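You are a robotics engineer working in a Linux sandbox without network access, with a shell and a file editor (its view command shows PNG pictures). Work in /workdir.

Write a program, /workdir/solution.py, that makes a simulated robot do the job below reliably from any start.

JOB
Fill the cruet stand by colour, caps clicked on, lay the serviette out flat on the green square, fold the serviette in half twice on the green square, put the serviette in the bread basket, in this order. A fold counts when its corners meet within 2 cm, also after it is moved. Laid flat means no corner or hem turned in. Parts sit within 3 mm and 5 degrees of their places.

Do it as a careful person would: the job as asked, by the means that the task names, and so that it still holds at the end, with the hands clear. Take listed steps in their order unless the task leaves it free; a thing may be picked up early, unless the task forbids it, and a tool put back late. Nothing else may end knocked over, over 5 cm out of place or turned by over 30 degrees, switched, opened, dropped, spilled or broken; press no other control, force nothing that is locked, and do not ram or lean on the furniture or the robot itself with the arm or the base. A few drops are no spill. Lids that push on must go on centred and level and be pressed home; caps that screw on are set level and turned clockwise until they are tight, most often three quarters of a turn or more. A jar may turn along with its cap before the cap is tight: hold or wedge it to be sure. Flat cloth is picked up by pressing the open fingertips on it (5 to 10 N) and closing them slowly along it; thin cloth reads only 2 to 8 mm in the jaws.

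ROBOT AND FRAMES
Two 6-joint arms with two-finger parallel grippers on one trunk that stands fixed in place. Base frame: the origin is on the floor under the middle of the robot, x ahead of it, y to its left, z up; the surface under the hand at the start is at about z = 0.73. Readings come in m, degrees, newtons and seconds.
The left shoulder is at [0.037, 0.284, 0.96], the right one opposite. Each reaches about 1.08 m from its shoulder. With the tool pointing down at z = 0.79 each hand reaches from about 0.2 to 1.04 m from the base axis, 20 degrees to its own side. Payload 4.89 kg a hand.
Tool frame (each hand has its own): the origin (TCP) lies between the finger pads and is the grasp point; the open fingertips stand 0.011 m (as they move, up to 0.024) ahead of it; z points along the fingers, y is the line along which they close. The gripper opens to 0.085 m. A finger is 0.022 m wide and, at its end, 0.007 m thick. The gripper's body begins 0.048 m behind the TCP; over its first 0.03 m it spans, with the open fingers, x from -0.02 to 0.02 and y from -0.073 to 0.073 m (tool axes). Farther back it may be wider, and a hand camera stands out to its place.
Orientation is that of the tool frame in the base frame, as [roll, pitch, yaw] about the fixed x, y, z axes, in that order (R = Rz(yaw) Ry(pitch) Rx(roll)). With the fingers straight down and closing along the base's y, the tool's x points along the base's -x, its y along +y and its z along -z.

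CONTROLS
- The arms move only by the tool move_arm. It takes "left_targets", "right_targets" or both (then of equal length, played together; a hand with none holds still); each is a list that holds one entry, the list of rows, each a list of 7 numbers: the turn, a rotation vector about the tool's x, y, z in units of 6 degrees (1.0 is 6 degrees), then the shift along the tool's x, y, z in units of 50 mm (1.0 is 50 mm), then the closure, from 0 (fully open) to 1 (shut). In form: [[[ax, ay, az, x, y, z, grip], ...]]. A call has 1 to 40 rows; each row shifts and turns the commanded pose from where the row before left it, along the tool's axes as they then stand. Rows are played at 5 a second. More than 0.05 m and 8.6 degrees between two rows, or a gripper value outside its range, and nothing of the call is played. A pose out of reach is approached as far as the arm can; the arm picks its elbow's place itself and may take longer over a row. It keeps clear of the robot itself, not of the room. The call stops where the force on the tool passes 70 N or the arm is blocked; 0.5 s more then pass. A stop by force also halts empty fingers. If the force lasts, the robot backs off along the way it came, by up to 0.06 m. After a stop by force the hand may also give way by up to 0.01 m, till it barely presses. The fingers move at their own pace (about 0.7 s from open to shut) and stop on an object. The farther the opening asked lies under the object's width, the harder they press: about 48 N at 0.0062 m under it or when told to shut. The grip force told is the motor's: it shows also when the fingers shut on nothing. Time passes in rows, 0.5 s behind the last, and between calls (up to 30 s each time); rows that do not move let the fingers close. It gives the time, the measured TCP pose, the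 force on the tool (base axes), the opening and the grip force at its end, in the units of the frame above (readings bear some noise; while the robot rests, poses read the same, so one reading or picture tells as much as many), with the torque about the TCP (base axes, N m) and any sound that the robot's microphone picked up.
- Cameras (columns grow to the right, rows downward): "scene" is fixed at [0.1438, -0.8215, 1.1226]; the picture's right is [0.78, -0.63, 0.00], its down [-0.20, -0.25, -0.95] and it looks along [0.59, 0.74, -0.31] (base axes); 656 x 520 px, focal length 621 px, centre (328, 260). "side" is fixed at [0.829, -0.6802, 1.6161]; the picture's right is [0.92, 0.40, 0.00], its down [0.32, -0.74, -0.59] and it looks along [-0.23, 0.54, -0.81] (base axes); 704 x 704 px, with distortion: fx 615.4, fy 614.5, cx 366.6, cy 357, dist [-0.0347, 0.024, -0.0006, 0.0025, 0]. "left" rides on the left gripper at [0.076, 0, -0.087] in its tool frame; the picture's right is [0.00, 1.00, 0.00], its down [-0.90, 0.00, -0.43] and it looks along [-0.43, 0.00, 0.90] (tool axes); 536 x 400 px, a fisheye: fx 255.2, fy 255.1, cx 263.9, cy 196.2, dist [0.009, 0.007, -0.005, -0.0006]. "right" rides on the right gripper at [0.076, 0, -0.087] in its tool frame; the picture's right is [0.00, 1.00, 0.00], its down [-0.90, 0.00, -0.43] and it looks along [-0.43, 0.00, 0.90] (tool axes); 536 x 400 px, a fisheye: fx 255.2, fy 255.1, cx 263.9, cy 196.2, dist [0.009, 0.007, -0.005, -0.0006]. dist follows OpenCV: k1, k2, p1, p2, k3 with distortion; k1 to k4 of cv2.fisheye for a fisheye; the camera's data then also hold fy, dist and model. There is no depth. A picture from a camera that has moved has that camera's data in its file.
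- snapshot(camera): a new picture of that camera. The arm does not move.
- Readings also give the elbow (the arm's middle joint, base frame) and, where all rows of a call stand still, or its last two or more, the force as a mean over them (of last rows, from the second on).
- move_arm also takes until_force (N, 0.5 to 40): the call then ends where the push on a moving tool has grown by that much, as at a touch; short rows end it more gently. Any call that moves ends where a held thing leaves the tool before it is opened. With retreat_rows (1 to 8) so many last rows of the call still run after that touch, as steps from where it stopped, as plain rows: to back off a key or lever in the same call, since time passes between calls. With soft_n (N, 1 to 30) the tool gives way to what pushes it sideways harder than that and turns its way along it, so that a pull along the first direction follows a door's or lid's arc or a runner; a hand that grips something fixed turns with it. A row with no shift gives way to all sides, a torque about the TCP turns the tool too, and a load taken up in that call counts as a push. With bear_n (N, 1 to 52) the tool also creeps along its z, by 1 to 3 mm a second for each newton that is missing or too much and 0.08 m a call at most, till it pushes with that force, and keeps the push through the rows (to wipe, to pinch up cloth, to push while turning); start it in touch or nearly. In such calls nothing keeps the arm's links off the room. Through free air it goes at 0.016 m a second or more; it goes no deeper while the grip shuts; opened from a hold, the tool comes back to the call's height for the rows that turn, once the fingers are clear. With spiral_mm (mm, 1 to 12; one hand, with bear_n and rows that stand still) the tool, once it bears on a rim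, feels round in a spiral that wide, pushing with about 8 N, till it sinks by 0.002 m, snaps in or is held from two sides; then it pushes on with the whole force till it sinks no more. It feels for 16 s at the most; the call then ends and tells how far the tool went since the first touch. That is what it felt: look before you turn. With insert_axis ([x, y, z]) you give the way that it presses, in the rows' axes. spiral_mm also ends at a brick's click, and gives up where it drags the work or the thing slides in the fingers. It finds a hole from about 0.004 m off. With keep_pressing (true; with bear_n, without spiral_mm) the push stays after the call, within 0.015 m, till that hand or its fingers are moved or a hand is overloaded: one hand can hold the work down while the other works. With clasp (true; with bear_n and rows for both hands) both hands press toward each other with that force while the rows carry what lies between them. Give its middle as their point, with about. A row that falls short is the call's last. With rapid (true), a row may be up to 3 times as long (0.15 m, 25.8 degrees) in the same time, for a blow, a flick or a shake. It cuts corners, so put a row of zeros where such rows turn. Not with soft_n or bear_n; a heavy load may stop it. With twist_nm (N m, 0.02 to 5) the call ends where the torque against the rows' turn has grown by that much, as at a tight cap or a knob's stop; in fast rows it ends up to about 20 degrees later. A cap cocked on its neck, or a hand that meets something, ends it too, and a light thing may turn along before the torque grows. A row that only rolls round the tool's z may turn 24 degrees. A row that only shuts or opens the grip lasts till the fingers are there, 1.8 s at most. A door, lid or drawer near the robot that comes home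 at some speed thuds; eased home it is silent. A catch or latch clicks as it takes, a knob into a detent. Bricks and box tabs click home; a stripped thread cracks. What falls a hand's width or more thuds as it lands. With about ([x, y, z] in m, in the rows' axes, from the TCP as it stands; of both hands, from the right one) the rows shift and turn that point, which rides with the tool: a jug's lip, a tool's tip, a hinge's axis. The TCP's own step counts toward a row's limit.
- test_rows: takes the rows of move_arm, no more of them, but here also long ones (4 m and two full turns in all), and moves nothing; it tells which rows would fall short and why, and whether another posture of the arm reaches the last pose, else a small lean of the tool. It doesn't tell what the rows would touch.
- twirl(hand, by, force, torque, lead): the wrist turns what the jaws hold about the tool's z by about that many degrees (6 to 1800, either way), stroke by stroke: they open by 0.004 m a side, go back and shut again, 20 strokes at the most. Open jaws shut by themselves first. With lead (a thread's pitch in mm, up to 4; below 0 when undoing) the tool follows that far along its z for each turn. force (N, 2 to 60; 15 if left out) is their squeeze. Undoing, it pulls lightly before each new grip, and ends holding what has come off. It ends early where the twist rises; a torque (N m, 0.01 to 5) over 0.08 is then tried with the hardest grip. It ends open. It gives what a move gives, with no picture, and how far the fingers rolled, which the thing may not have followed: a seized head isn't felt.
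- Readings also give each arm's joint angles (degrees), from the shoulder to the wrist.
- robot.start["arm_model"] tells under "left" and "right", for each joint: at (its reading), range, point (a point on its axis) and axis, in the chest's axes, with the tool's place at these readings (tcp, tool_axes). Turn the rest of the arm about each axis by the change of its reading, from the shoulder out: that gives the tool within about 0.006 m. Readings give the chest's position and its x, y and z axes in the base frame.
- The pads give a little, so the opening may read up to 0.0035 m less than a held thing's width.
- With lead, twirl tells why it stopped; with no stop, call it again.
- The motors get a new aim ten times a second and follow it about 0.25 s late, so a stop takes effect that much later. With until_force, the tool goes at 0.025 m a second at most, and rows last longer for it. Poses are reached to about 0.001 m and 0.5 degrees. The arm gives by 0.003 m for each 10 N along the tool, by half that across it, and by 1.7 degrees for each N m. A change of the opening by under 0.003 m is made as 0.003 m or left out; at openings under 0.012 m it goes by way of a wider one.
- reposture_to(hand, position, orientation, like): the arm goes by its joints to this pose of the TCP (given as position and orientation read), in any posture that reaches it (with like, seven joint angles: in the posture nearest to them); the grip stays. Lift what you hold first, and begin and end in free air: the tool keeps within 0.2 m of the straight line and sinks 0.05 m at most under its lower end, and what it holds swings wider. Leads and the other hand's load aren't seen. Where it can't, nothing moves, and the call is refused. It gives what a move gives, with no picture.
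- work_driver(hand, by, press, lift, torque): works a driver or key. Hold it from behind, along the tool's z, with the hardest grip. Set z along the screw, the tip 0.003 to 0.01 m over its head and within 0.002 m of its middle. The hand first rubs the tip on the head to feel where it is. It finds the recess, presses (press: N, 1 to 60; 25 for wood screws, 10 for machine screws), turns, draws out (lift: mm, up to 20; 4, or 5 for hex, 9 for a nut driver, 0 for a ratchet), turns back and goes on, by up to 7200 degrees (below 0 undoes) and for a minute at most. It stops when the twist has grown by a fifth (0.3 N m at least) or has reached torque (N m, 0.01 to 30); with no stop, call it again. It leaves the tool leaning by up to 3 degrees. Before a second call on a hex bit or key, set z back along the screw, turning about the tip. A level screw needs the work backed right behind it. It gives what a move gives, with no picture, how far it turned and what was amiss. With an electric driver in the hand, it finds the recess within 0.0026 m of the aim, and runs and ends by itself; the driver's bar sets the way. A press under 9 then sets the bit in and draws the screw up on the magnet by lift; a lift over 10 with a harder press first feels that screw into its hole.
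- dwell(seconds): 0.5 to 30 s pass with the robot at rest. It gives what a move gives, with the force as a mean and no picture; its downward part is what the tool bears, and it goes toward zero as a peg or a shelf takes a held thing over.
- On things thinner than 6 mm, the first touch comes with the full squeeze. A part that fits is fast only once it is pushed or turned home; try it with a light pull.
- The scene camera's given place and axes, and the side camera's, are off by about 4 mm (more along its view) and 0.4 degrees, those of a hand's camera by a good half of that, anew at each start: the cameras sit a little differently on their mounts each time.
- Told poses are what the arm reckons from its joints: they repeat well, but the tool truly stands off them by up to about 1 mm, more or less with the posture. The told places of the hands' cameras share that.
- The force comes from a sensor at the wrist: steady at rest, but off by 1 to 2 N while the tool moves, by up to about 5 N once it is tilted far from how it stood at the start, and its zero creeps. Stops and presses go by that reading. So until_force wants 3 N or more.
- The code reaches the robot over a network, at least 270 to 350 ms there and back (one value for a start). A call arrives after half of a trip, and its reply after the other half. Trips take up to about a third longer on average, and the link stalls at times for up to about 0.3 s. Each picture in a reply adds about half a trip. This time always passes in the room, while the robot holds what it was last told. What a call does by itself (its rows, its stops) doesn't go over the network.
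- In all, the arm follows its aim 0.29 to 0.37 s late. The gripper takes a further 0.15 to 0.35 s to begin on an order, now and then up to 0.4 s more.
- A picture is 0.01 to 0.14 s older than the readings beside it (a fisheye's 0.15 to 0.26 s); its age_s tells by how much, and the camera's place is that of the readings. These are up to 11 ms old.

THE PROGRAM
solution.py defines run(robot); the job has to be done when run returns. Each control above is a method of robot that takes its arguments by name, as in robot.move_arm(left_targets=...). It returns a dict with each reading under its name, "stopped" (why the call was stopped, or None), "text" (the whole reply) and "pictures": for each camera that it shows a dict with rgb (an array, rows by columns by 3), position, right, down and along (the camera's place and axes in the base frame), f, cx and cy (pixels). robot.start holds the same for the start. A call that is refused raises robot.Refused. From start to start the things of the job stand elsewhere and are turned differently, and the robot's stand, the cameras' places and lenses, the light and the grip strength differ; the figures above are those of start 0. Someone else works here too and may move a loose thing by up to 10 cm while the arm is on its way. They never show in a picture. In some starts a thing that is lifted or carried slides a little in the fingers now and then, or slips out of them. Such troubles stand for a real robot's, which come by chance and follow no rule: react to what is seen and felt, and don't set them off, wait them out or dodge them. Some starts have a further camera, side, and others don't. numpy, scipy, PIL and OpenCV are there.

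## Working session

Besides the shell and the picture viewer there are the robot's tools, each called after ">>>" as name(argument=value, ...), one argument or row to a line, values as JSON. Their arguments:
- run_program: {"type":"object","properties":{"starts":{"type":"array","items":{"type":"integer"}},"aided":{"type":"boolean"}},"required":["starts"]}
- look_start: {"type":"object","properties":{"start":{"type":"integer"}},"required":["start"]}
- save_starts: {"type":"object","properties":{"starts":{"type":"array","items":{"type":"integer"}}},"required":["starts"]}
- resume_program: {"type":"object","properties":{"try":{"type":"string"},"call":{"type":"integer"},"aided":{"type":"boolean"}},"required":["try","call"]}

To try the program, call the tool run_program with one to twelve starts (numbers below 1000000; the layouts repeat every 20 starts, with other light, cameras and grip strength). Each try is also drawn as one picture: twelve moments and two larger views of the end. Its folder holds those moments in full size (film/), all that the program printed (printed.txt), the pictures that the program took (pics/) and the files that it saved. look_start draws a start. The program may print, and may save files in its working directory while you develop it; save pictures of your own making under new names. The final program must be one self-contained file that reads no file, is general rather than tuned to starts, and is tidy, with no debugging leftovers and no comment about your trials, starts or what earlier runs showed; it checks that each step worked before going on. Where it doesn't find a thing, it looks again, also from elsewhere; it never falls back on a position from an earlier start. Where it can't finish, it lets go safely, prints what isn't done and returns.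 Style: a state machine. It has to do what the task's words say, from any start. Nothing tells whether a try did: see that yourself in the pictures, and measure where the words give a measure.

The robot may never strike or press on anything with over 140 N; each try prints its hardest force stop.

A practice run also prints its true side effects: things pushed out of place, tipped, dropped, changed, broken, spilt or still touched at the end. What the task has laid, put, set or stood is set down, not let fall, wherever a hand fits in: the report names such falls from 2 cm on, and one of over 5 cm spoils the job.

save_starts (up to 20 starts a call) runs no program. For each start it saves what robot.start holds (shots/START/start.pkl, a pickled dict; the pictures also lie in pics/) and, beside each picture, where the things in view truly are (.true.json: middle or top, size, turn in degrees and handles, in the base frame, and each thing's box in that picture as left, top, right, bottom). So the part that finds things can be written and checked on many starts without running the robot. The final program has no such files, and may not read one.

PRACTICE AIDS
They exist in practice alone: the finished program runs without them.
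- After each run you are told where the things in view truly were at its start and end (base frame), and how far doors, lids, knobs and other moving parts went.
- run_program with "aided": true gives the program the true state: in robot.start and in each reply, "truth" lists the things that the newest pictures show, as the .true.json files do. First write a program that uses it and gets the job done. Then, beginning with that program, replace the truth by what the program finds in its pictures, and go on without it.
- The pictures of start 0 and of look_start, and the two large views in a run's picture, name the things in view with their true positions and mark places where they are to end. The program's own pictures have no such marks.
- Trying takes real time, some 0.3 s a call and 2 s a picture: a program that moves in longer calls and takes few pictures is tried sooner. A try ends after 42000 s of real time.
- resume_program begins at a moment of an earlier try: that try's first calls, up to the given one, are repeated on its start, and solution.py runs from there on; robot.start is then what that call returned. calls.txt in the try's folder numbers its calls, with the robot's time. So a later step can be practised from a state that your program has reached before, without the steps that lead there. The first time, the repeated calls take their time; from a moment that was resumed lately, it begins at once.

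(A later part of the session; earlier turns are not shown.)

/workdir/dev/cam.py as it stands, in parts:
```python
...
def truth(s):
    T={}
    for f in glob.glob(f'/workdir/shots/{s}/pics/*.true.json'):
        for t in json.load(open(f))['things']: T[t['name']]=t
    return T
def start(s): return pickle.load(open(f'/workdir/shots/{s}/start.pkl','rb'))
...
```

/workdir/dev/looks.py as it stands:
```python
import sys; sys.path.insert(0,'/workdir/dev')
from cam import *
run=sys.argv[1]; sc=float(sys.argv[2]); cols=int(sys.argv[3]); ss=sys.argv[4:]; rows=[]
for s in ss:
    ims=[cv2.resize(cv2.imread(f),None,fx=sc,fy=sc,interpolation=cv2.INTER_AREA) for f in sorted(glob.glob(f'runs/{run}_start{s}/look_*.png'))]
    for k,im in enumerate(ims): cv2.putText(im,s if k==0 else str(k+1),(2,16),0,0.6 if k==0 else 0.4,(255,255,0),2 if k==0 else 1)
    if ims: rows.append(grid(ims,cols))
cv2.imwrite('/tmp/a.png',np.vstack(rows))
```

```bash
cd /workdir; for s in 42 28 27 39 25; do echo "== $s"; grep -v '^#' runs/017_start$s/log.txt | grep -B1 -A4 'DO lift_and_lay' | grep -v LOOK | cut -c1-150 | head -18; done; grep -A14 -m1 'DO tease' runs/017_start28/log.txt | cut -c1-220;  grep -A22 -m1 'DO lift' runs/017_start28/log.txt | cut -c1-220
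```

```text
== 42
TRUE 0.4 0.772 [[0.765, 0.093, 0.731], [0.689, 0.048, 0.731], [0.692, -0.104, 0.731], [0.886, -0.04, 0.731]] sides [0.18, 0.088, 0.152, 0.204] diags 0
DO lift_and_lay
P left 0.0021 [[765,92,731],[689,48,731],[691,-104,731],[875,-62,747]]
P right 0.0021 [[765,90,731],[685,41,731],[692,-102,730],[875,-62,747]]
TRUE 0.86 0.751 [[0.57, 0.248, 0.731], [0.592, 0.024, 0.732], [0.818, -0.018, 0.731], [0.84, 0.271, 0.739]] sides [0.271, 0.225, 0.23, 0.29] diags 0.3
DO lift_and_lay
P left 0.0024 [[590,278,731],[581,28,732],[819,-17,731],[851,248,750]]
P right 0.0024 [[590,280,731],[566,21,732],[839,1,747],[851,248,750]]
TRUE 0.96 0.738 [[0.551, 0.296, 0.731], [0.542, 0.007, 0.732], [0.832, -0.005, 0.736], [0.835, 0.285, 0.731]] sides [0.284, 0.289, 0.29, 0.29] diags 0
--
TRUE 0.21 0.765 [[0.653, 0.249, 0.731], [0.699, 0.247, 0.731], [0.73, 0.257, 0.731], [0.767, 0.268, 0.73]] sides [0.116, 0.046, 0.033, 0.039] diags 0.
DO lift_and_lay
P left 0.0046 [[648,247,731],[694,242,731],[723,251,731],[757,263,730]]
P right 0.0021 [[662,278,740],[697,257,731],[722,252,731],[757,265,730]]
TRUE 0.31 0.761 [[0.571, 0.039, 0.733], [0.663, 0.198, 0.731], [0.675, 0.232, 0.733], [0.672, 0.252, 0.731]] sides [0.236, 0.184, 0.036, 0.02] diags 0
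--
TRUE 0.65 0.754 [[0.638, 0.151, 0.731], [0.655, -0.128, 0.731], [0.71, -0.007, 0.731], [0.79, 0.181, 0.731]] sides [0.155, 0.28, 0.133, 0.204] diags 0
DO lift_and_lay
== 28
TRUE 0.62 0.765 [[0.633, 0.274, 0.731], [0.497, 0.157, 0.731], [0.527, -0.017, 0.731], [0.77, 0.136, 0.731]] sides [0.194, 0.179, 0.177, 0.287] diags 
DO lift_and_lay
P left 0.0017 [[637,274,731],[498,156,731],[538,-22,731],[767,113,745]]
P right 0.0021 [[638,274,731],[501,156,734],[548,-27,740],[767,113,745]]
TRUE 0.98 0.736 [[0.448, 0.453, 0.731], [0.449, 0.163, 0.731], [0.742, 0.16, 0.731], [0.741, 0.452, 0.731]] sides [0.293, 0.29, 0.293, 0.292] diags 0.
--
TRUE 0.63 0.749 [[0.622, 0.31, 0.733], [0.49, 0.061, 0.731], [0.586, 0.074, 0.732], [0.699, 0.291, 0.732]] sides [0.079, 0.282, 0.097, 0.245] diags 0.
DO lift_and_lay
P left 0.0021 [[643,302,731],[492,70,731],[585,74,732],[703,279,730]]
P right 0.0021 [[643,302,731],[498,69,731],[615,83,731],[703,279,730]]
TRUE 0.74 0.751 [[0.479, 0.368, 0.731], [0.549, 0.088, 0.731], [0.649, 0.11, 0.731], [0.662, 0.406, 0.733]] sides [0.187, 0.289, 0.102, 0.296] diags 0
--
TRUE 0.76 0.746 [[0.542, 0.483, 0.731], [0.576, 0.192, 0.731], [0.705, 0.221, 0.731], [0.722, 0.515, 0.733]] sides [0.183, 0.293, 0.132, 0.294] diags 
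DO lift_and_lay
P left 0.0021 [[534,468,752],[574,194,731],[705,221,731],[713,513,733]]
P right 0.0017 [[533,468,752],[563,211,746],[699,220,731],[713,510,734]]
TRUE 0.98 0.741 [[0.464, 0.448, 0.733], [0.457, 0.154, 0.732], [0.75, 0.148, 0.731], [0.708, 0.396, 0.732]] sides [0.249, 0.294, 0.293, 0.252] diags 0
--
== 27
TRUE 0.51 0.77 [[0.732, 0.169, 0.731], [0.624, 0.126, 0.731], [0.639, -0.045, 0.731], [0.846, 0.0, 0.731]] sides [0.204, 0.116, 0.172, 0.212] diags 0.
DO lift_and_lay
P left 0.0016 [[730,158,731],[625,129,731],[638,-45,731],[834,-10,748]]
P right 0.002 [[730,157,731],[625,131,731],[641,-47,730],[834,-10,747]]
TRUE 0.87 0.753 [[0.585, 0.329, 0.731], [0.536, 0.114, 0.731], [0.817, 0.121, 0.731], [0.85, 0.359, 0.731]] sides [0.267, 0.221, 0.281, 0.24] diags 0.
--
TRUE 0.91 0.75 [[0.637, 0.285, 0.731], [0.605, 0.0, 0.731], [0.887, -0.003, 0.731], [0.925, 0.238, 0.731]] sides [0.292, 0.287, 0.282, 0.244] diags 0.
DO lift_and_lay
P left 0.002 [[623,273,750],[605,-1,731],[888,1,735],[902,252,731]]
P right 0.002 [[623,273,750],[596,21,750],[865,-2,735],[901,241,731]]
TRUE 0.98 0.743 [[0.573, 0.398, 0.736], [0.561, 0.102, 0.733], [0.847, 0.094, 0.742], [0.864, 0.375, 0.733]] sides [0.292, 0.296, 0.286, 0.282] diags 
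--
TRUE 0.37 0.766 [[0.695, 0.111, 0.732], [0.682, 0.167, 0.731], [0.708, 0.427, 0.738], [0.676, 0.393, 0.731]] sides [0.283, 0.057, 0.261, 0.047] diags 
DO lift_and_lay
P left 0.0023 [[697,113,736],[680,170,731],[697,374,753],[681,384,747]]
P right 0.002 [[689,124,751],[680,168,731],[696,374,753],[681,384,747]]
TRUE 0.51 0.772 [[0.568, 0.1, 0.734], [0.777, 0.263, 0.733], [0.64, 0.396, 0.743], [0.585, 0.372, 0.731]] sides [0.273, 0.265, 0.191, 0.06] diags 0.30
DO lift_and_lay
== 39
TRUE 0.42 0.771 [[0.658, 0.207, 0.731], [0.586, 0.167, 0.737], [0.605, -0.002, 0.731], [0.806, 0.113, 0.731]] sides [0.175, 0.082, 0.17, 0.232] diags 
DO lift_and_lay
P left 0.0022 [[660,211,731],[586,166,738],[609,-2,731],[800,92,746]]
P right 0.0022 [[660,211,731],[590,162,740],[607,0,730],[800,92,746]]
TRUE 0.94 0.739 [[0.443, 0.395, 0.731], [0.44, 0.106, 0.737], [0.717, 0.121, 0.731], [0.732, 0.38, 0.731]] sides [0.289, 0.289, 0.277, 0.259] diags 0.
--
TRUE 0.7 0.769 [[0.641, 0.421, 0.731], [0.375, 0.336, 0.731], [0.379, 0.257, 0.731], [0.61, 0.128, 0.731]] sides [0.295, 0.279, 0.079, 0.265] diags 0.
DO lift_and_lay
P left 0.0022 [[625,432,754],[376,337,731],[374,239,731],[633,155,731]]
P right 0.0022 [[624,432,754],[383,348,744],[371,234,731],[633,156,731]]
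DO set_down
TRUE 0.69 0.769 [[0.631, 0.439, 0.739], [0.385, 0.352, 0.737], [0.371, 0.234, 0.731], [0.633, 0.153, 0.731]] sides [0.286, 0.261, 0.119, 0.274] diags 
DO lift_and_lay
P left 0.0022 [[649,420,749],[383,364,735],[371,234,731],[632,152,731]]
P right 0.0022 [[649,420,749],[383,364,735],[383,174,731],[644,168,746]]
TRUE 0.9 0.751 [[0.725, 0.392, 0.736], [0.47, 0.372, 0.735], [0.447, 0.093, 0.731], [0.734, 0.097, 0.731]] sides [0.295, 0.256, 0.28, 0.287] diags 0.4
DO lift_and_lay
P left 0.0 [[712,394,735],[453,358,749],[448,92,731],[734,98,731]]
== 25
TRUE 0.33 0.779 [[0.753, 0.183, 0.731], [0.676, 0.132, 0.731], [0.706, -0.011, 0.731], [0.846, 0.037, 0.731]] sides [0.173, 0.092, 0.146, 0.148] diags
DO lift_and_lay
P left 0.002 [[754,181,731],[676,132,731],[706,-12,731],[837,20,745]]
P right 0.0027 [[753,180,731],[677,125,731],[708,-9,733],[837,20,745]]
TRUE 0.77 0.756 [[0.581, 0.326, 0.731], [0.55, 0.11, 0.731], [0.803, 0.138, 0.742], [0.826, 0.377, 0.731]] sides [0.25, 0.218, 0.255, 0.24] diags 0.29
--
TRUE 0.77 0.756 [[0.581, 0.326, 0.731], [0.55, 0.11, 0.731], [0.803, 0.138, 0.742], [0.826, 0.377, 0.731]] sides [0.25, 0.218, 0.255, 0.24] diags 0.29
DO lift_and_lay
P left 0.002 [[606,338,731],[539,126,731],[808,137,743],[828,363,746]]
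P right 0.0037 [[606,337,731],[570,115,731],[819,146,740],[828,363,746]]
DO set_down
--
TRUE 0.88 0.747 [[0.66, 0.304, 0.731], [0.598, 0.027, 0.731], [0.872, -0.006, 0.731], [0.937, 0.22, 0.733]] sides [0.289, 0.284, 0.276, 0.235] diags 0
DO lift_and_lay
P left 0.002 [[692,314,731],[596,37,731],[876,-6,731],[940,194,752]]
P right 0.0027 [[689,306,731],[622,20,731],[876,-7,730],[940,194,752]]
TRUE 0.91 0.752 [[0.545, 0.393, 0.731], [0.545, 0.098, 0.731], [0.822, 0.14, 0.731], [0.836, 0.38, 0.731]] sides [0.291, 0.295, 0.28, 0.24] diags 0.37
DO square_up
DO tease
#12 t128 c26.3 mv   L[0.5693, 0.0779, 0.7839] F[0.0, 0.2, 0.4] w0.0
#13 t158 c27.7 mv   L[0.5694, 0.0777, 0.7576] F[-0.2, 0.3, 0.6] w0.0
#14 t198 c29.4 mv {'bear_n': 6}  L[0.5697, 0.0776, 0.7552] F[-1.5, 0.9, 7.5] w0.0
#15 t286 c33.0 mv {'bear_n': 6}  L[0.6327, 0.309, 0.7552] F[-0.2, -1.7, 6.8] w0.0
#16 t306 c34.3 mv   L[0.631, 0.3098, 0.7926] F[-0.2, 0.0, 0.0] w0.0
#17 t320 c37.4 mv   L[0.7111, 0.1486, 1.0739] F[0.1, 0.1, 0.0] w0.0853
#18 t324 c37.4 snapshot {'camera': 'left'} 
LOOK 2 tease A0.0547 3 2 open False flat False f2 False f4 False box [0.22  0.264] -0.049 0.04 pic 18
TRUE 0.62 0.765 [[0.633, 0.274, 0.731], [0.497, 0.157, 0.731], [0.527, -0.017, 0.731], [0.77, 0.136, 0.731]] sides [0.194, 0.179, 0.177, 0.287] diags 0.31 0.274
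#19 t336 c40.3 mv   L[0.6985, 0.2915, 1.0747] F[0.0, 0.0, -0.2] w0.0853
#20 t340 c40.3 snapshot {'camera': 'left'} 
#21 t343 c40.3 test_rows   every row is in reach
DO lift_and_lay
#22 t360 c45.1 mv   L[0.7367, 0.1333, 0.7819] F[-0.3, 0.0, 0.4] w0.0399 R[0.547, 0.0124, 0.782] F[0.1, 0.0, 0.2] w0.0399
DO lift_and_lay
#22 t360 c45.1 mv   L[0.7367, 0.1333, 0.7819] F[-0.3, 0.0, 0.4] w0.0399 R[0.547, 0.0124, 0.782] F[0.1, 0.0, 0.2] w0.0399
#23 t372 c46.5 mv   L[0.7365, 0.1343, 0.7558] F[-0.1, 0.3, 1.0] w0.0403 R[0.5483, 0.0126, 0.7559] F[0.7, 0.4, -0.1] w0.0399
#24 t397 c48.2 mv {'bear_n': 9}  L[0.7369, 0.1339, 0.7531] F[-2.3, 1.0, 9.7] w0.0403
#25 t451 c51.4 mv   L[0.7397, 0.1151, 0.7547] F[-0.9, 2.5, 9.0] w0.0017
P left 0.0017 [[637,274,731],[498,156,731],[538,-22,731],[767,113,745]]
#26 t482 c53.1 mv {'bear_n': 9}  R[0.5486, 0.0128, 0.7528] F[-1.6, 0.3, 10.6] w0.0399
#27 t546 c56.2 mv   R[0.5643, 0.0018, 0.7546] F[-2.4, 1.6, 8.6] w0.0021
P right 0.0021 [[638,274,731],[501,156,734],[548,-27,740],[767,113,745]]
#28 t653 c61.4 mv   L[0.4381, 0.4033, 1.1084] F[0.2, -0.1, 0.3] w0.0017 R[0.4388, 0.1983, 1.1083] F[0.1, 0.3, -0.8] w0.0021
#29 t690 c63.2 mv {'until_force': 3} stopped in row 5 (right hand): touch L[0.4384, 0.4181, 1.1081] F[0.1, -1.2, 0.1] w0.0017 R[0.4383, 0.1837, 1.1077] F[0.2, 2.0, -0.6] w0.0021
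#30 t788 c68.0 mv   L[0.6922, 0.4187, 0.756] F[0.1, -1.0, 0.5] w0.0017 R[0.6912, 0.1856, 0.7561] F[0.2, 1.8, -0.5] w0.0021
#31 t827 c69.7 mv {'bear_n': 4}  L[0.6916, 0.4186, 0.7552] F[-0.7, -0.5, 4.2] w0.0017 R[0.6914, 0.1865, 0.7545] F[-0.6, 1.5, 3.5] w0.0021
#32 t878 c72.5 mv   L[0.7092, 0.4363, 0.7509] F[-1.2, -0.8, 5.1] w0.054 R[0.7086, 0.1687, 0.7504] F[-0.6, 1.3, 3.4] w0.054
#33 t896 c74.0 mv   L[0.7092, 0.4365, 0.7889] F[-0.2, 0.1, 0.1] w0.054 R[0.7091, 0.1683, 0.7889] F[0.1, 0.4, -0.3] w0.054
#34 t915 c78.6 mv   R[0.4819, -0.3785, 1.0641] F[0.2, 0.9, 0.0] w0.0399
#35 t929 c81.7 mv   L[0.6448, 0.3021, 1.0751] F[-0.1, -0.4, -0.3] w0.0853
#36 t933 c81.7 snapshot {'camera': 'left'} 
LOOK 3 lift_a A0.0866 4 4 open True flat True f2 False f4 False box [0.293 0.294] -0.004 0.003 pic 36
TRUE 0.98 0.736 [[0.448, 0.453, 0.731], [0.449, 0.163, 0.731], [0.742, 0.16, 0.731], [0.741, 0.452, 0.731]] sides [0.293, 0.29, 0.293, 0.292] diags 0.415 0.411
DO fold_once
#37 t956 c87.4 mv   L[0.7214, 0.3119, 0.7805] F[-0.2, 0.3, 0.7] w0.0456 R[0.4706, 0.3151, 0.7818] F[0.0, 0.6, 0.4] w0.046
#38 t965 c88.7 mv   L[0.7206, 0.3127, 0.7552] F[-0.1, 0.0, 0.4] w0.046 R[0.4677, 0.315, 0.7554] F[-0.2, 0.4, 0.2] w0.046
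```

```bash
cd /workdir; for s in 39 41 42; do echo "== $s"; grep -v '^#' runs/017_start$s/log.txt | sed -n '/DO shake_out/,$p' | grep -v LOOK | cut -c1-200 | head -18; done; python3 dev/looks.py 017 0.45 11 39 41 >/dev/null
```

```text
== 39
DO shake_out
P left 0.0022 [[717,261,736],[465,240,740],[452,239,735],[732,247,738]]
TRUE 0.39 0.767 [[0.568, 0.362, 0.731], [0.519, 0.32, 0.738], [0.621, 0.152, 0.761], [0.682, 0.146, 0.745]] sides [0.244, 0.065, 0.197, 0.061] diags 0.217 0.238
DO tease
TRUE 0.41 0.759 [[0.52, 0.226, 0.731], [0.463, 0.177, 0.738], [0.527, -0.019, 0.746], [0.606, -0.012, 0.741]] sides [0.253, 0.075, 0.206, 0.079] diags 0.245 0.237
DO tease
TRUE 0.43 0.766 [[0.515, 0.222, 0.731], [0.437, 0.132, 0.737], [0.534, -0.024, 0.753], [0.606, -0.012, 0.742]] sides [0.251, 0.119, 0.184, 0.073] diags 0.247 0.222
DO tease
TRUE 0.43 0.763 [[0.681, 0.409, 0.731], [0.584, 0.341, 0.737], [0.641, 0.152, 0.754], [0.715, 0.156, 0.743]] sides [0.255, 0.118, 0.197, 0.074] diags 0.26 0.227
DO tease
TRUE 0.45 0.758 [[0.564, 0.25, 0.731], [0.458, 0.203, 0.737], [0.479, -0.017, 0.753], [0.561, -0.009, 0.731]] sides [0.259, 0.116, 0.221, 0.082] diags 0.28 0.236
DO tease
TRUE 0.53 0.764 [[0.553, 0.38, 0.731], [0.463, 0.448, 0.738], [0.422, 0.178, 0.731], [0.501, 0.141, 0.731]] sides [0.245, 0.113, 0.273, 0.087] diags 0.241 0.309
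DO lift_and_lay
P left 0.0014 [[553,381,731],[489,459,749],[422,202,740],[500,143,731]]
DO set_down
TRUE 0.55 0.766 [[0.553, 0.381, 0.731], [0.482, 0.472, 0.735], [0.422, 0.201, 0.74], [0.5, 0.143, 0.731]] sides [0.244, 0.115, 0.278, 0.097] diags 0.223 0.329
DO lift_and_lay
== 41
DO shake_out
P left 0.002 [[564,307,734],[818,255,731],[849,296,746],[595,308,731]]
TRUE 0.43 0.765 [[0.725, 0.26, 0.731], [0.749, 0.138, 0.732], [0.694, 0.362, 0.734], [0.702, 0.369, 0.731]] sides [0.111, 0.124, 0.231, 0.011] diags 0.107 0.236
DO tease
TRUE 0.64 0.759 [[0.763, 0.191, 0.733], [0.867, 0.02, 0.732], [0.781, 0.261, 0.736], [0.723, 0.311, 0.731]] sides [0.126, 0.2, 0.256, 0.077] diags 0.072 0.325
DO tease
TRUE 0.68 0.759 [[0.668, 0.366, 0.733], [0.777, 0.211, 0.732], [0.688, 0.427, 0.736], [0.614, 0.499, 0.731]] sides [0.144, 0.189, 0.234, 0.103] diags 0.064 0.331
DO tease
TRUE 0.67 0.759 [[0.695, 0.202, 0.732], [0.775, 0.021, 0.732], [0.727, 0.255, 0.736], [0.668, 0.335, 0.731]] sides [0.136, 0.198, 0.239, 0.099] diags 0.062 0.332
DO tease
TRUE 0.7 0.761 [[0.728, 0.302, 0.731], [0.851, 0.174, 0.732], [0.808, 0.407, 0.736], [0.761, 0.478, 0.731]] sides [0.179, 0.178, 0.237, 0.085] diags 0.132 0.317
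DO tease
TRUE 0.7 0.76 [[0.672, 0.21, 0.731], [0.703, 0.028, 0.732], [0.774, 0.251, 0.736], [0.764, 0.349, 0.731]] sides [0.167, 0.185, 0.234, 0.099] diags 0.11 0.327
DO tease
TRUE 0.71 0.76 [[0.686, 0.189, 0.731], [0.768, 0.01, 0.732], [0.778, 0.249, 0.736], [0.757, 0.34, 0.731]] sides [0.167, 0.197, 0.239, 0.093] diags 0.11 0.33
DO tease
TRUE 0.73 0.759 [[0.608, 0.341, 0.731], [0.692, 0.17, 0.732], [0.705, 0.39, 0.735], [0.664, 0.498, 0.731]] sides [0.167, 0.191, 0.22, 0.116] diags 0.109 0.329
DO tease
== 42
DO shake_out
P left 0.0032 [[563,149,731],[578,158,731],[837,143,732],[817,159,733]]
TRUE 0.21 0.771 [[0.648, 0.234, 0.731], [0.692, 0.239, 0.731], [0.722, 0.248, 0.731], [0.758, 0.26, 0.73]] sides [0.113, 0.044, 0.031, 0.038] diags 0.075 0.069
DO tease
TRUE 0.21 0.764 [[0.652, 0.009, 0.731], [0.698, 0.01, 0.731], [0.73, 0.021, 0.731], [0.766, 0.032, 0.73]] sides [0.116, 0.046, 0.034, 0.038] diags 0.079 0.071
DO tease
TRUE 0.21 0.765 [[0.653, 0.249, 0.731], [0.699, 0.247, 0.731], [0.73, 0.257, 0.731], [0.767, 0.268, 0.73]] sides [0.116, 0.046, 0.033, 0.039] diags 0.077 0.071
DO lift_and_lay
P left 0.0046 [[648,247,731],[694,242,731],[723,251,731],[757,263,730]]
P right 0.0021 [[662,278,740],[697,257,731],[722,252,731],[757,265,730]]
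TRUE 0.31 0.761 [[0.571, 0.039, 0.733], [0.663, 0.198, 0.731], [0.675, 0.232, 0.733], [0.672, 0.252, 0.731]] sides [0.236, 0.184, 0.036, 0.02] diags 0.219 0.055
DO tease
TRUE 0.31 0.759 [[0.61, 0.001, 0.733], [0.69, 0.161, 0.731], [0.695, 0.196, 0.731], [0.696, 0.217, 0.731]] sides [0.232, 0.179, 0.035, 0.021] diags 0.213 0.056
DO tease
TRUE 0.32 0.762 [[0.693, -0.135, 0.733], [0.699, 0.063, 0.731], [0.708, 0.104, 0.735], [0.679, 0.102, 0.733]] sides [0.237, 0.198, 0.042, 0.029] diags 0.239 0.044
DO tease
TRUE 0.33 0.762 [[0.6, -0.135, 0.733], [0.699, 0.041, 0.731], [0.727, 0.074, 0.735], [0.699, 0.085, 0.733]] sides [0.241, 0.202, 0.043, 0.03] diags 0.245 0.044
DO tease
```

View /tmp/a.png

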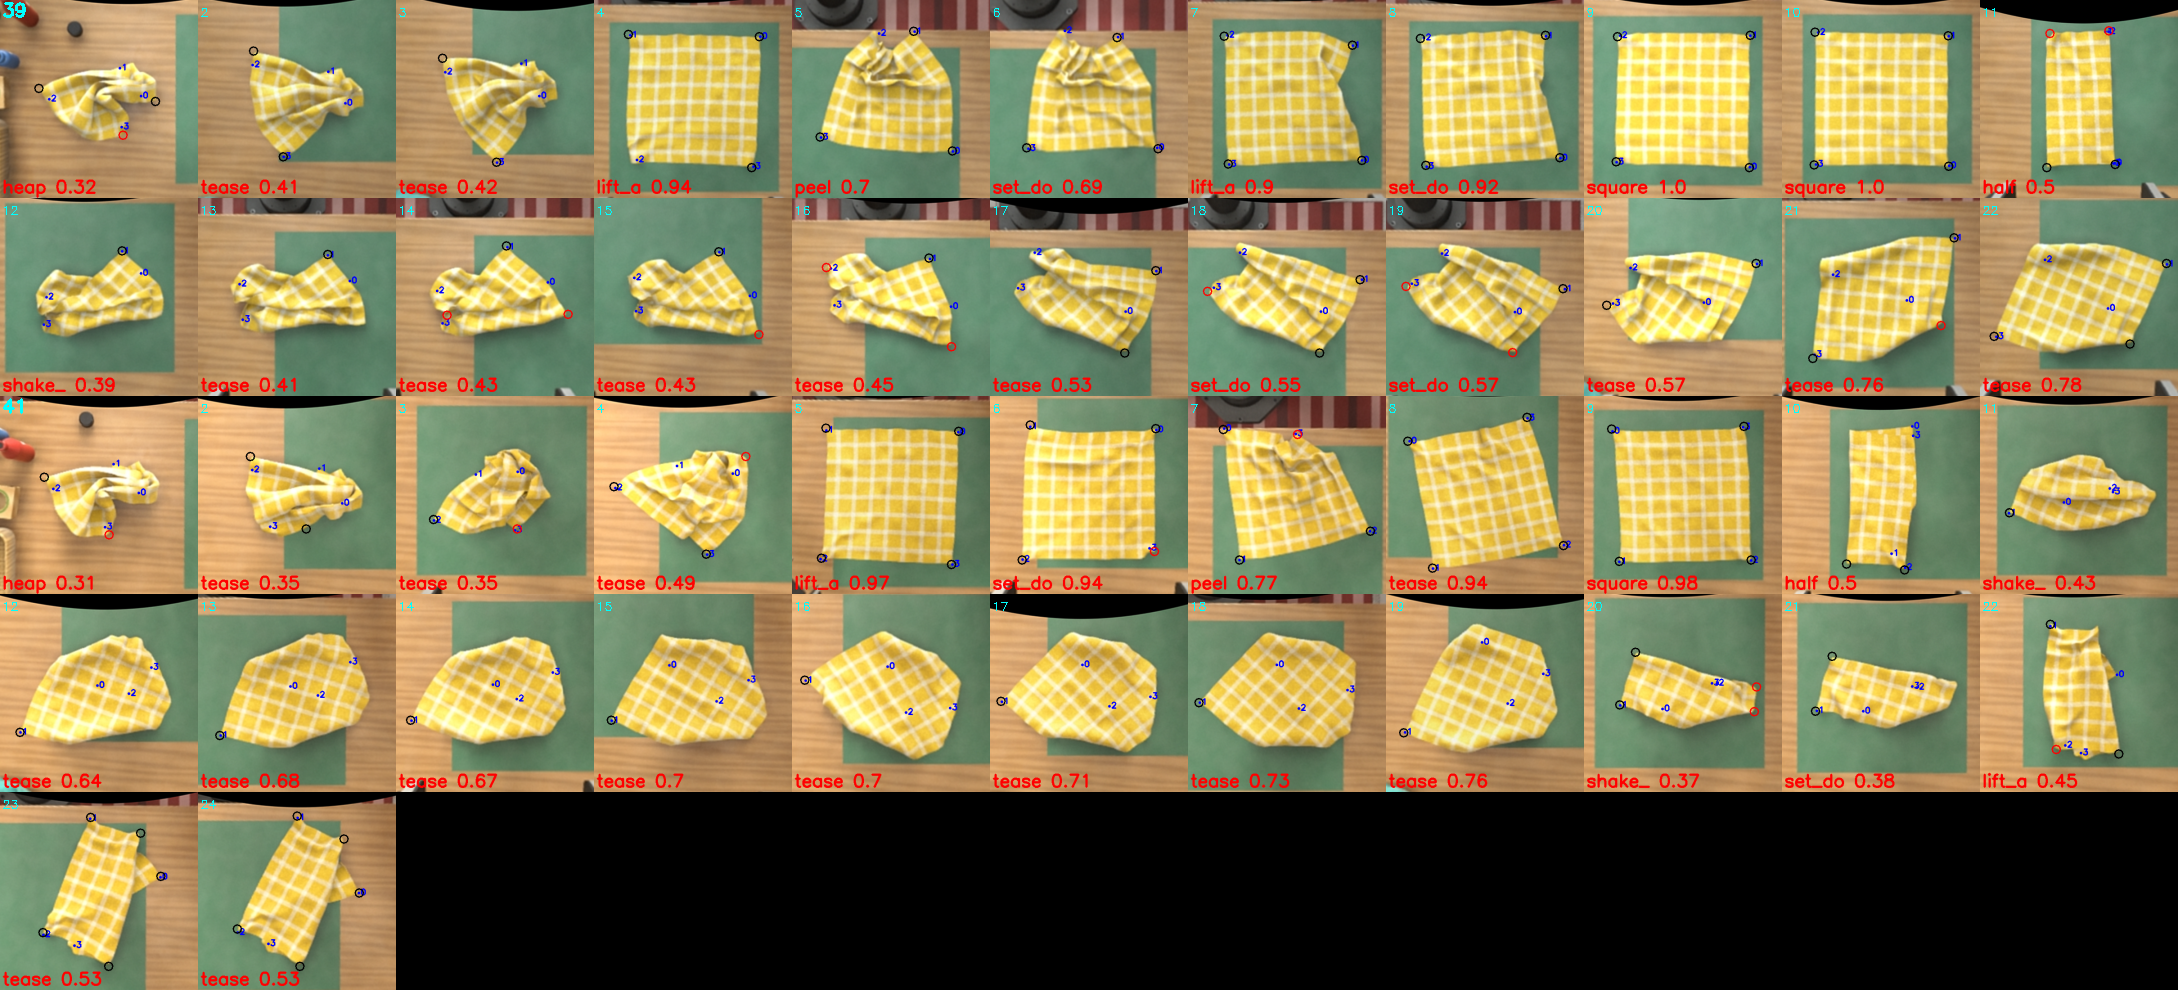

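```bash
cd /workdir; cat dev/cam.py dev/e8.py dev/fake2.py; python3 - <<'E'
import sys; sys.path.insert(0,'dev')
from cam import *
import numpy as np
for s in range(20):
    t=truth(s); print(s,t['green square']['top'][:2],t['green square']['yaw'],t['basket']['top'][:2],t['basket']['yaw'])
st=start(0); print(st['arm_model']['left'])
E
head -40 runs/017_start28/calls.txt | tail -8 | cut -c1-200; grep -E '^#' runs/015*/log.txt | cut -c1-60 | sed -n '1,30p'
```

```text
import numpy as np, cv2, json, glob, pickle
def project(p,P):
    P=np.asarray(P,float); d=P-np.asarray(p['position'])
    x=d@np.asarray(p['right']); y=d@np.asarray(p['down']); z=d@np.asarray(p['along'])
    fx=p['f']; fy=p.get('fy',fx); m=p.get('model')
    if m=='fisheye':
        k=p['dist']; r=np.hypot(x,y); th=np.arctan2(r,z); t2=th*th
        s=th*(1+t2*(k[0]+t2*(k[1]+t2*(k[2]+t2*k[3]))))/np.maximum(r,1e-12)
        u,v=x*s,y*s
    else:
        u,v=x/z,y/z
        if m=='radial':
            k1,k2,p1,p2,k3=p['dist']; r2=u*u+v*v; g=1+r2*(k1+r2*(k2+r2*k3))
            u,v=u*g+2*p1*u*v+p2*(r2+2*u*u), v*g+p1*(r2+2*v*v)+2*p2*u*v
    return np.stack([fx*u+p['cx'],fy*v+p['cy']],-1)
def ortho(p,c,half,res,z):
    n=int(2*half/res); a=(np.arange(n)-(n-1)/2)*res
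    X,Y=np.meshgrid(c[0]+a,c[1]+a,indexing='ij')
    uv=project(p,np.stack([X,Y,np.full_like(X,z)],-1)).astype(np.float32)
    return cv2.remap(p['rgb'],uv[...,0],uv[...,1],cv2.INTER_CUBIC)
def truth(s):
    T={}
    for f in glob.glob(f'/workdir/shots/{s}/pics/*.true.json'):
        for t in json.load(open(f))['things']: T[t['name']]=t
    return T
def start(s): return pickle.load(open(f'/workdir/shots/{s}/start.pkl','rb'))
def grid(ims,cols):
    h=max(i.shape[0] for i in ims); w=max(i.shape[1] for i in ims)
    ims=[cv2.copyMakeBorder(i,0,h-i.shape[0],0,w-i.shape[1],0) for i in ims]
    while len(ims)%cols: ims.append(np.zeros_like(ims[0]))
    return np.vstack([np.hstack(ims[i:i+cols]) for i in range(0,len(ims),cols)])
def loadpic(f):
    p=json.load(open(f[:-4]+'.json')); p['rgb']=cv2.imread(f)[:,:,::-1].copy(); return p
def layers(r,order):
    C=np.array(r.truth['serviette']['own_corners'])*1e3
    return ' '.join(str(np.round(C[k]-[0,0,730]).astype(int).tolist()).replace(' ','') for k in order)+f" top {r.truth['serviette']['top_z']}"
def run(robot):
    r,arms,eyes,S=setup(robot); F=S.fingers
    C=np.array(r.truth['serviette']['own_corners']); o=np.argsort(C[:,0]); near=sorted(o[:2],key=lambda k:C[k,2]); far=sorted(o[2:],key=lambda k:C[k,2])
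    order=[far[1],far[0],near[0],near[1]]
    def ph(t,pic=True):
        if pic: shot(eyes,'left',t)
        _say(t,layers(r,order),[arms.width(h) for h in HANDS],[round(arms.force(h)[2]) for h in HANDS])
    ph('start',False)
    c=C[:,:2].mean(0); a=unit(C[far,:2].mean(0)-C[near,:2].mean(0)); b=across(a)
    spots={'left':c-0.026*b,'right':c-0.124*b}
    grips=S.fold_grips(spots,{'left':0.056,'right':0.044}); F.approach(grips)
    F.pinch('left',grips['left'],12); ph('L',False); F.pinch('right',grips['right'],8); ph('R')
    length=0.12; line=spots['left']-spots['right']; crowd=20; end=c-0.074*b-0.08*a
    F.carry({h:[arms.aim[h].raised(0.02),arms.aim[h].raised(0.155)] for h in HANDS},0.022); ph('hang')
    for k,(xy,height) in enumerate(lay_path(end,a,length,0.012)):
        F.carry({h:F.pose(h,xy+SIGN[h]*line/2,height,grips[h].yaw,-SIGN[h]*crowd*b) for h in HANDS},0.022); ph(f'wp{k}',k>0)
    arms.move({h: arms.aim[h].spread(0.02) for h in HANDS}); ph('open')
    arms.move({h: [arms.aim[h].shifted(at(-0.01*a, 0.015)), arms.aim[h].shifted(at(-0.015*a, 0.06))] for h in HANDS}, 0.015); ph('left')
"""Kinematic stand-in with a flat painted world, for catching coding errors."""
import sys; sys.path.insert(0,'/workdir/dev'); sys.path.insert(0,'/workdir')
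from fake import *
import solution as S
class Fake2(Fake):
    def __init__(s,k):
        super().__init__(k); s.tr=truth(k); s.G=np.array(s.tr['green square']['top'][:2]); s.cloth=(s.G+[0,-0.25],20,(0.296,0.25)); s.pinches=0; [t.update(lies_open=1.0) for t in s.start['truth'] if t['name']=='serviette']
    def move_arm(s,**k):
        r=super().move_arm(**k)
        for h in('left','right'): r[h+'_ft_force']=[0,0,k.get('bear_n',0)]
        if k.get('bear_n')==4 and len(list(k.values())[0][0])>=4 and abs(list(k.values())[0][0][0][3])>0.01: s.cloth=(s.G+[0,-0.01],2,s.cloth[2])
        if k.get('bear_n',0)>=6:
            s.pinches+=1
            s.cloth=[s.cloth,(s.G+[0,-0.1],2,(0.296,0.296)),(s.G+[0,-0.1],8,(0.296,0.296)),(s.G+[0,-0.08],0,(0.29,0.145)),(s.G+[0,-0.08],0,(0.29,0.145)),(s.G+[-0.04,-0.08],0,(0.145,0.145)),(s.G+[-0.04,-0.08],0,(0.145,0.145)),(np.array(s.tr['basket']['top'][:2]),0,(0.145,0.145))][min(s.pinches,7)]
        return r
    def snapshot(s,camera):
        if camera not in s.T: return dict(s.rep,pictures={camera:s.start["pictures"][camera]},text="")
        p=dict(s.start['pictures'][camera]); P,R=s.T[camera]
        p['position']=(P+R@np.array([0.076,0,-0.087])).tolist(); p['right']=(R@[0,1,0]).tolist(); p['down']=(R@[-0.9,0,-0.43]).tolist(); p['along']=(R@[-0.43,0,0.9]).tolist()
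        v=S.View(p); uv=np.moveaxis(np.indices((400,536)),0,-1)[...,::-1].astype(float); xy=v.points(uv,0.73)
        wood=np.array([170,134,97.]); im=np.tile(wood,(400,536,1))
        col=lambda a,b,v:wood*np.exp([v-a,v,v+b])
        im[np.abs(xy-s.G).max(-1)<0.19]=col(0.53,0.15,0)
        c,t,sz=s.cloth; q=(xy-c)@np.array([S.heading(t),S.heading(t+90)]).T+np.array(sz)/2; m=((q>0)&(q<sz)).all(-1)
        im[m]=col(0.1,-0.5,0.3); w=(np.abs((q-0.023+0.0195)%0.039-0.0195)<0.004).any(-1); im[m&w]=col(0.2,0.15,0.4)
        p['rgb']=np.clip(cv2.GaussianBlur(im,(0,0),0.8),0,255).astype(np.uint8)
        return dict(s.rep,pictures={camera:p},text='')
if __name__=='__main__':
    import os; os.makedirs('/tmp/w',exist_ok=True); os.chdir('/tmp/w')
    S.run(Fake2(int(sys.argv[1])))
0 [0.7, 0.35] -90.0 [0.853, -0.32] -90.0
1 [0.7, 0.3] -90.0 [0.853, -0.37] -90.0
2 [0.7, 0.15] -90.0 [0.853, -0.52] -90.0
3 [0.6, 0.3] -90.0 [0.753, -0.37] -90.0
4 [0.6, 0.3] -90.0 [0.753, -0.37] -90.0
5 [0.7, 0.25] -90.0 [0.853, -0.42] -90.0
6 [0.6, 0.25] -90.0 [0.753, -0.428] -91.0
7 [0.7, 0.25] -90.0 [0.853, -0.42] -90.0
8 [0.6, 0.3] -90.0 [0.753, -0.37] -90.0
9 [0.65, 0.2] -90.0 [0.803, -0.47] -90.0
10 [0.7, 0.25] -90.0 [0.852, -0.431] -90.0
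11 [0.65, 0.25] -90.0 [0.803, -0.42] -90.0
12 [0.7, 0.25] -90.0 [0.853, -0.42] -90.0
13 [0.7, 0.3] -90.0 [0.852, -0.261] -91.0
14 [0.65, 0.25] -90.0 [0.803, -0.42] -90.0
15 [0.6, 0.3] -90.0 [0.748, -0.366] -93.0
16 [0.6, 0.2] -90.0 [0.738, -0.437] -96.0
17 [0.6, 0.25] -90.0 [0.753, -0.42] -90.0
18 [0.6, 0.35] -90.0 [0.753, -0.32] -90.0
19 [0.6, 0.25] -90.0 [0.744, -0.415] -90.0
{'at': [9.56, 9.9, 0.0, 88.8, 98.72, 89.99, 9.55], 'range': [[-170.0, 170.0], [-95.0, 112.0], [0.0, 0.0], [2.0, 164.0], [-66.0, 273.0], [-170.0, 170.0], [-175.0, 175.0]], 'point': [[0.06, 0.42, 0.0], [0.0371, 0.2839, 0.0], [0.0371, 0.2839, 0.0], [0.1309, 0.401, 0.4187], [0.513, 0.3366, 0.3593], [0.4919, 0.2113, 0.3593], [0.5905, 0.1947, 0.2594]], 'axis': [[0.0, 0.0, -1.0], [0.1661, 0.9861, 0.0], [0.0, 0.0, 0.0], [0.1661, 0.9861, 0.0], [-0.1661, -0.9861, 0.0], [0.9861, -0.1661, 0.0003], [-0.0002, 0.0002, 1.0]], 'slides': [False, False, False, False, False, False, False], 'tcp': [0.5906, 0.1947, 0.1173], 'tool_axes': [[-1.0, 0.0002, -0.0002], [0.0002, 1.0, -0.0002], [0.0002, -0.0002, -1.0]]}
33 74.0 s move_arm
34 78.6 s move_arm
35 81.7 s move_arm
36 82.0 s snapshot
37 87.4 s move_arm
38 88.7 s move_arm
39 90.5 s move_arm
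40 93.6 s move_arm
#1 t18 c258.2 mv   L[0.6983, 0.2128, 0.782] F[2.2, -0.6, 0.6
#2 t28 c259.5 mv   L[0.6991, 0.2126, 0.7564] F[1.8, 0.2, 0.5
#3 t50 c261.2 mv {'bear_n': 12}  L[0.7, 0.2106, 0.7536] F[0.
#4 t98 c264.5 mv   L[0.7002, 0.2118, 0.758] F[3.3, -0.4, 10.
#5 t132 c266.2 mv {'bear_n': 8}  R[0.7021, 0.1028, 0.7556] F
#6 t192 c269.4 mv   R[0.7024, 0.1027, 0.7574] F[1.4, -1.0, 6
#7 t201 c269.4 snapshot {'camera': 'left'} 
#8 t249 c272.5 mv   L[0.6989, 0.2109, 0.9074] F[1.6, -0.9, 0
#9 t256 c272.5 snapshot {'camera': 'left'} 
#10 t290 c275.0 mv   L[0.7937, 0.2176, 0.8887] F[1.1, -2.7, 
#11 t322 c276.8 mv   L[0.7236, 0.2157, 0.8457] F[2.0, -2.6, 
#12 t331 c276.8 snapshot {'camera': 'left'} 
#13 t377 c279.3 mv   L[0.6307, 0.2131, 0.7902] F[1.4, -0.7, 
#14 t389 c279.3 snapshot {'camera': 'left'} 
#15 t423 c281.4 mv   L[0.6184, 0.2131, 0.7688] F[1.9, -2.2, 
#16 t435 c281.4 snapshot {'camera': 'left'} 
#17 t477 c283.7 mv   L[0.6186, 0.2135, 0.7684] F[1.2, -0.7, 
#18 t486 c283.7 snapshot {'camera': 'left'} 
#19 t520 c286.5 mv   L[0.6043, 0.2133, 0.8282] F[1.7, -0.7, 
#20 t524 c286.5 snapshot {'camera': 'left'} 
```

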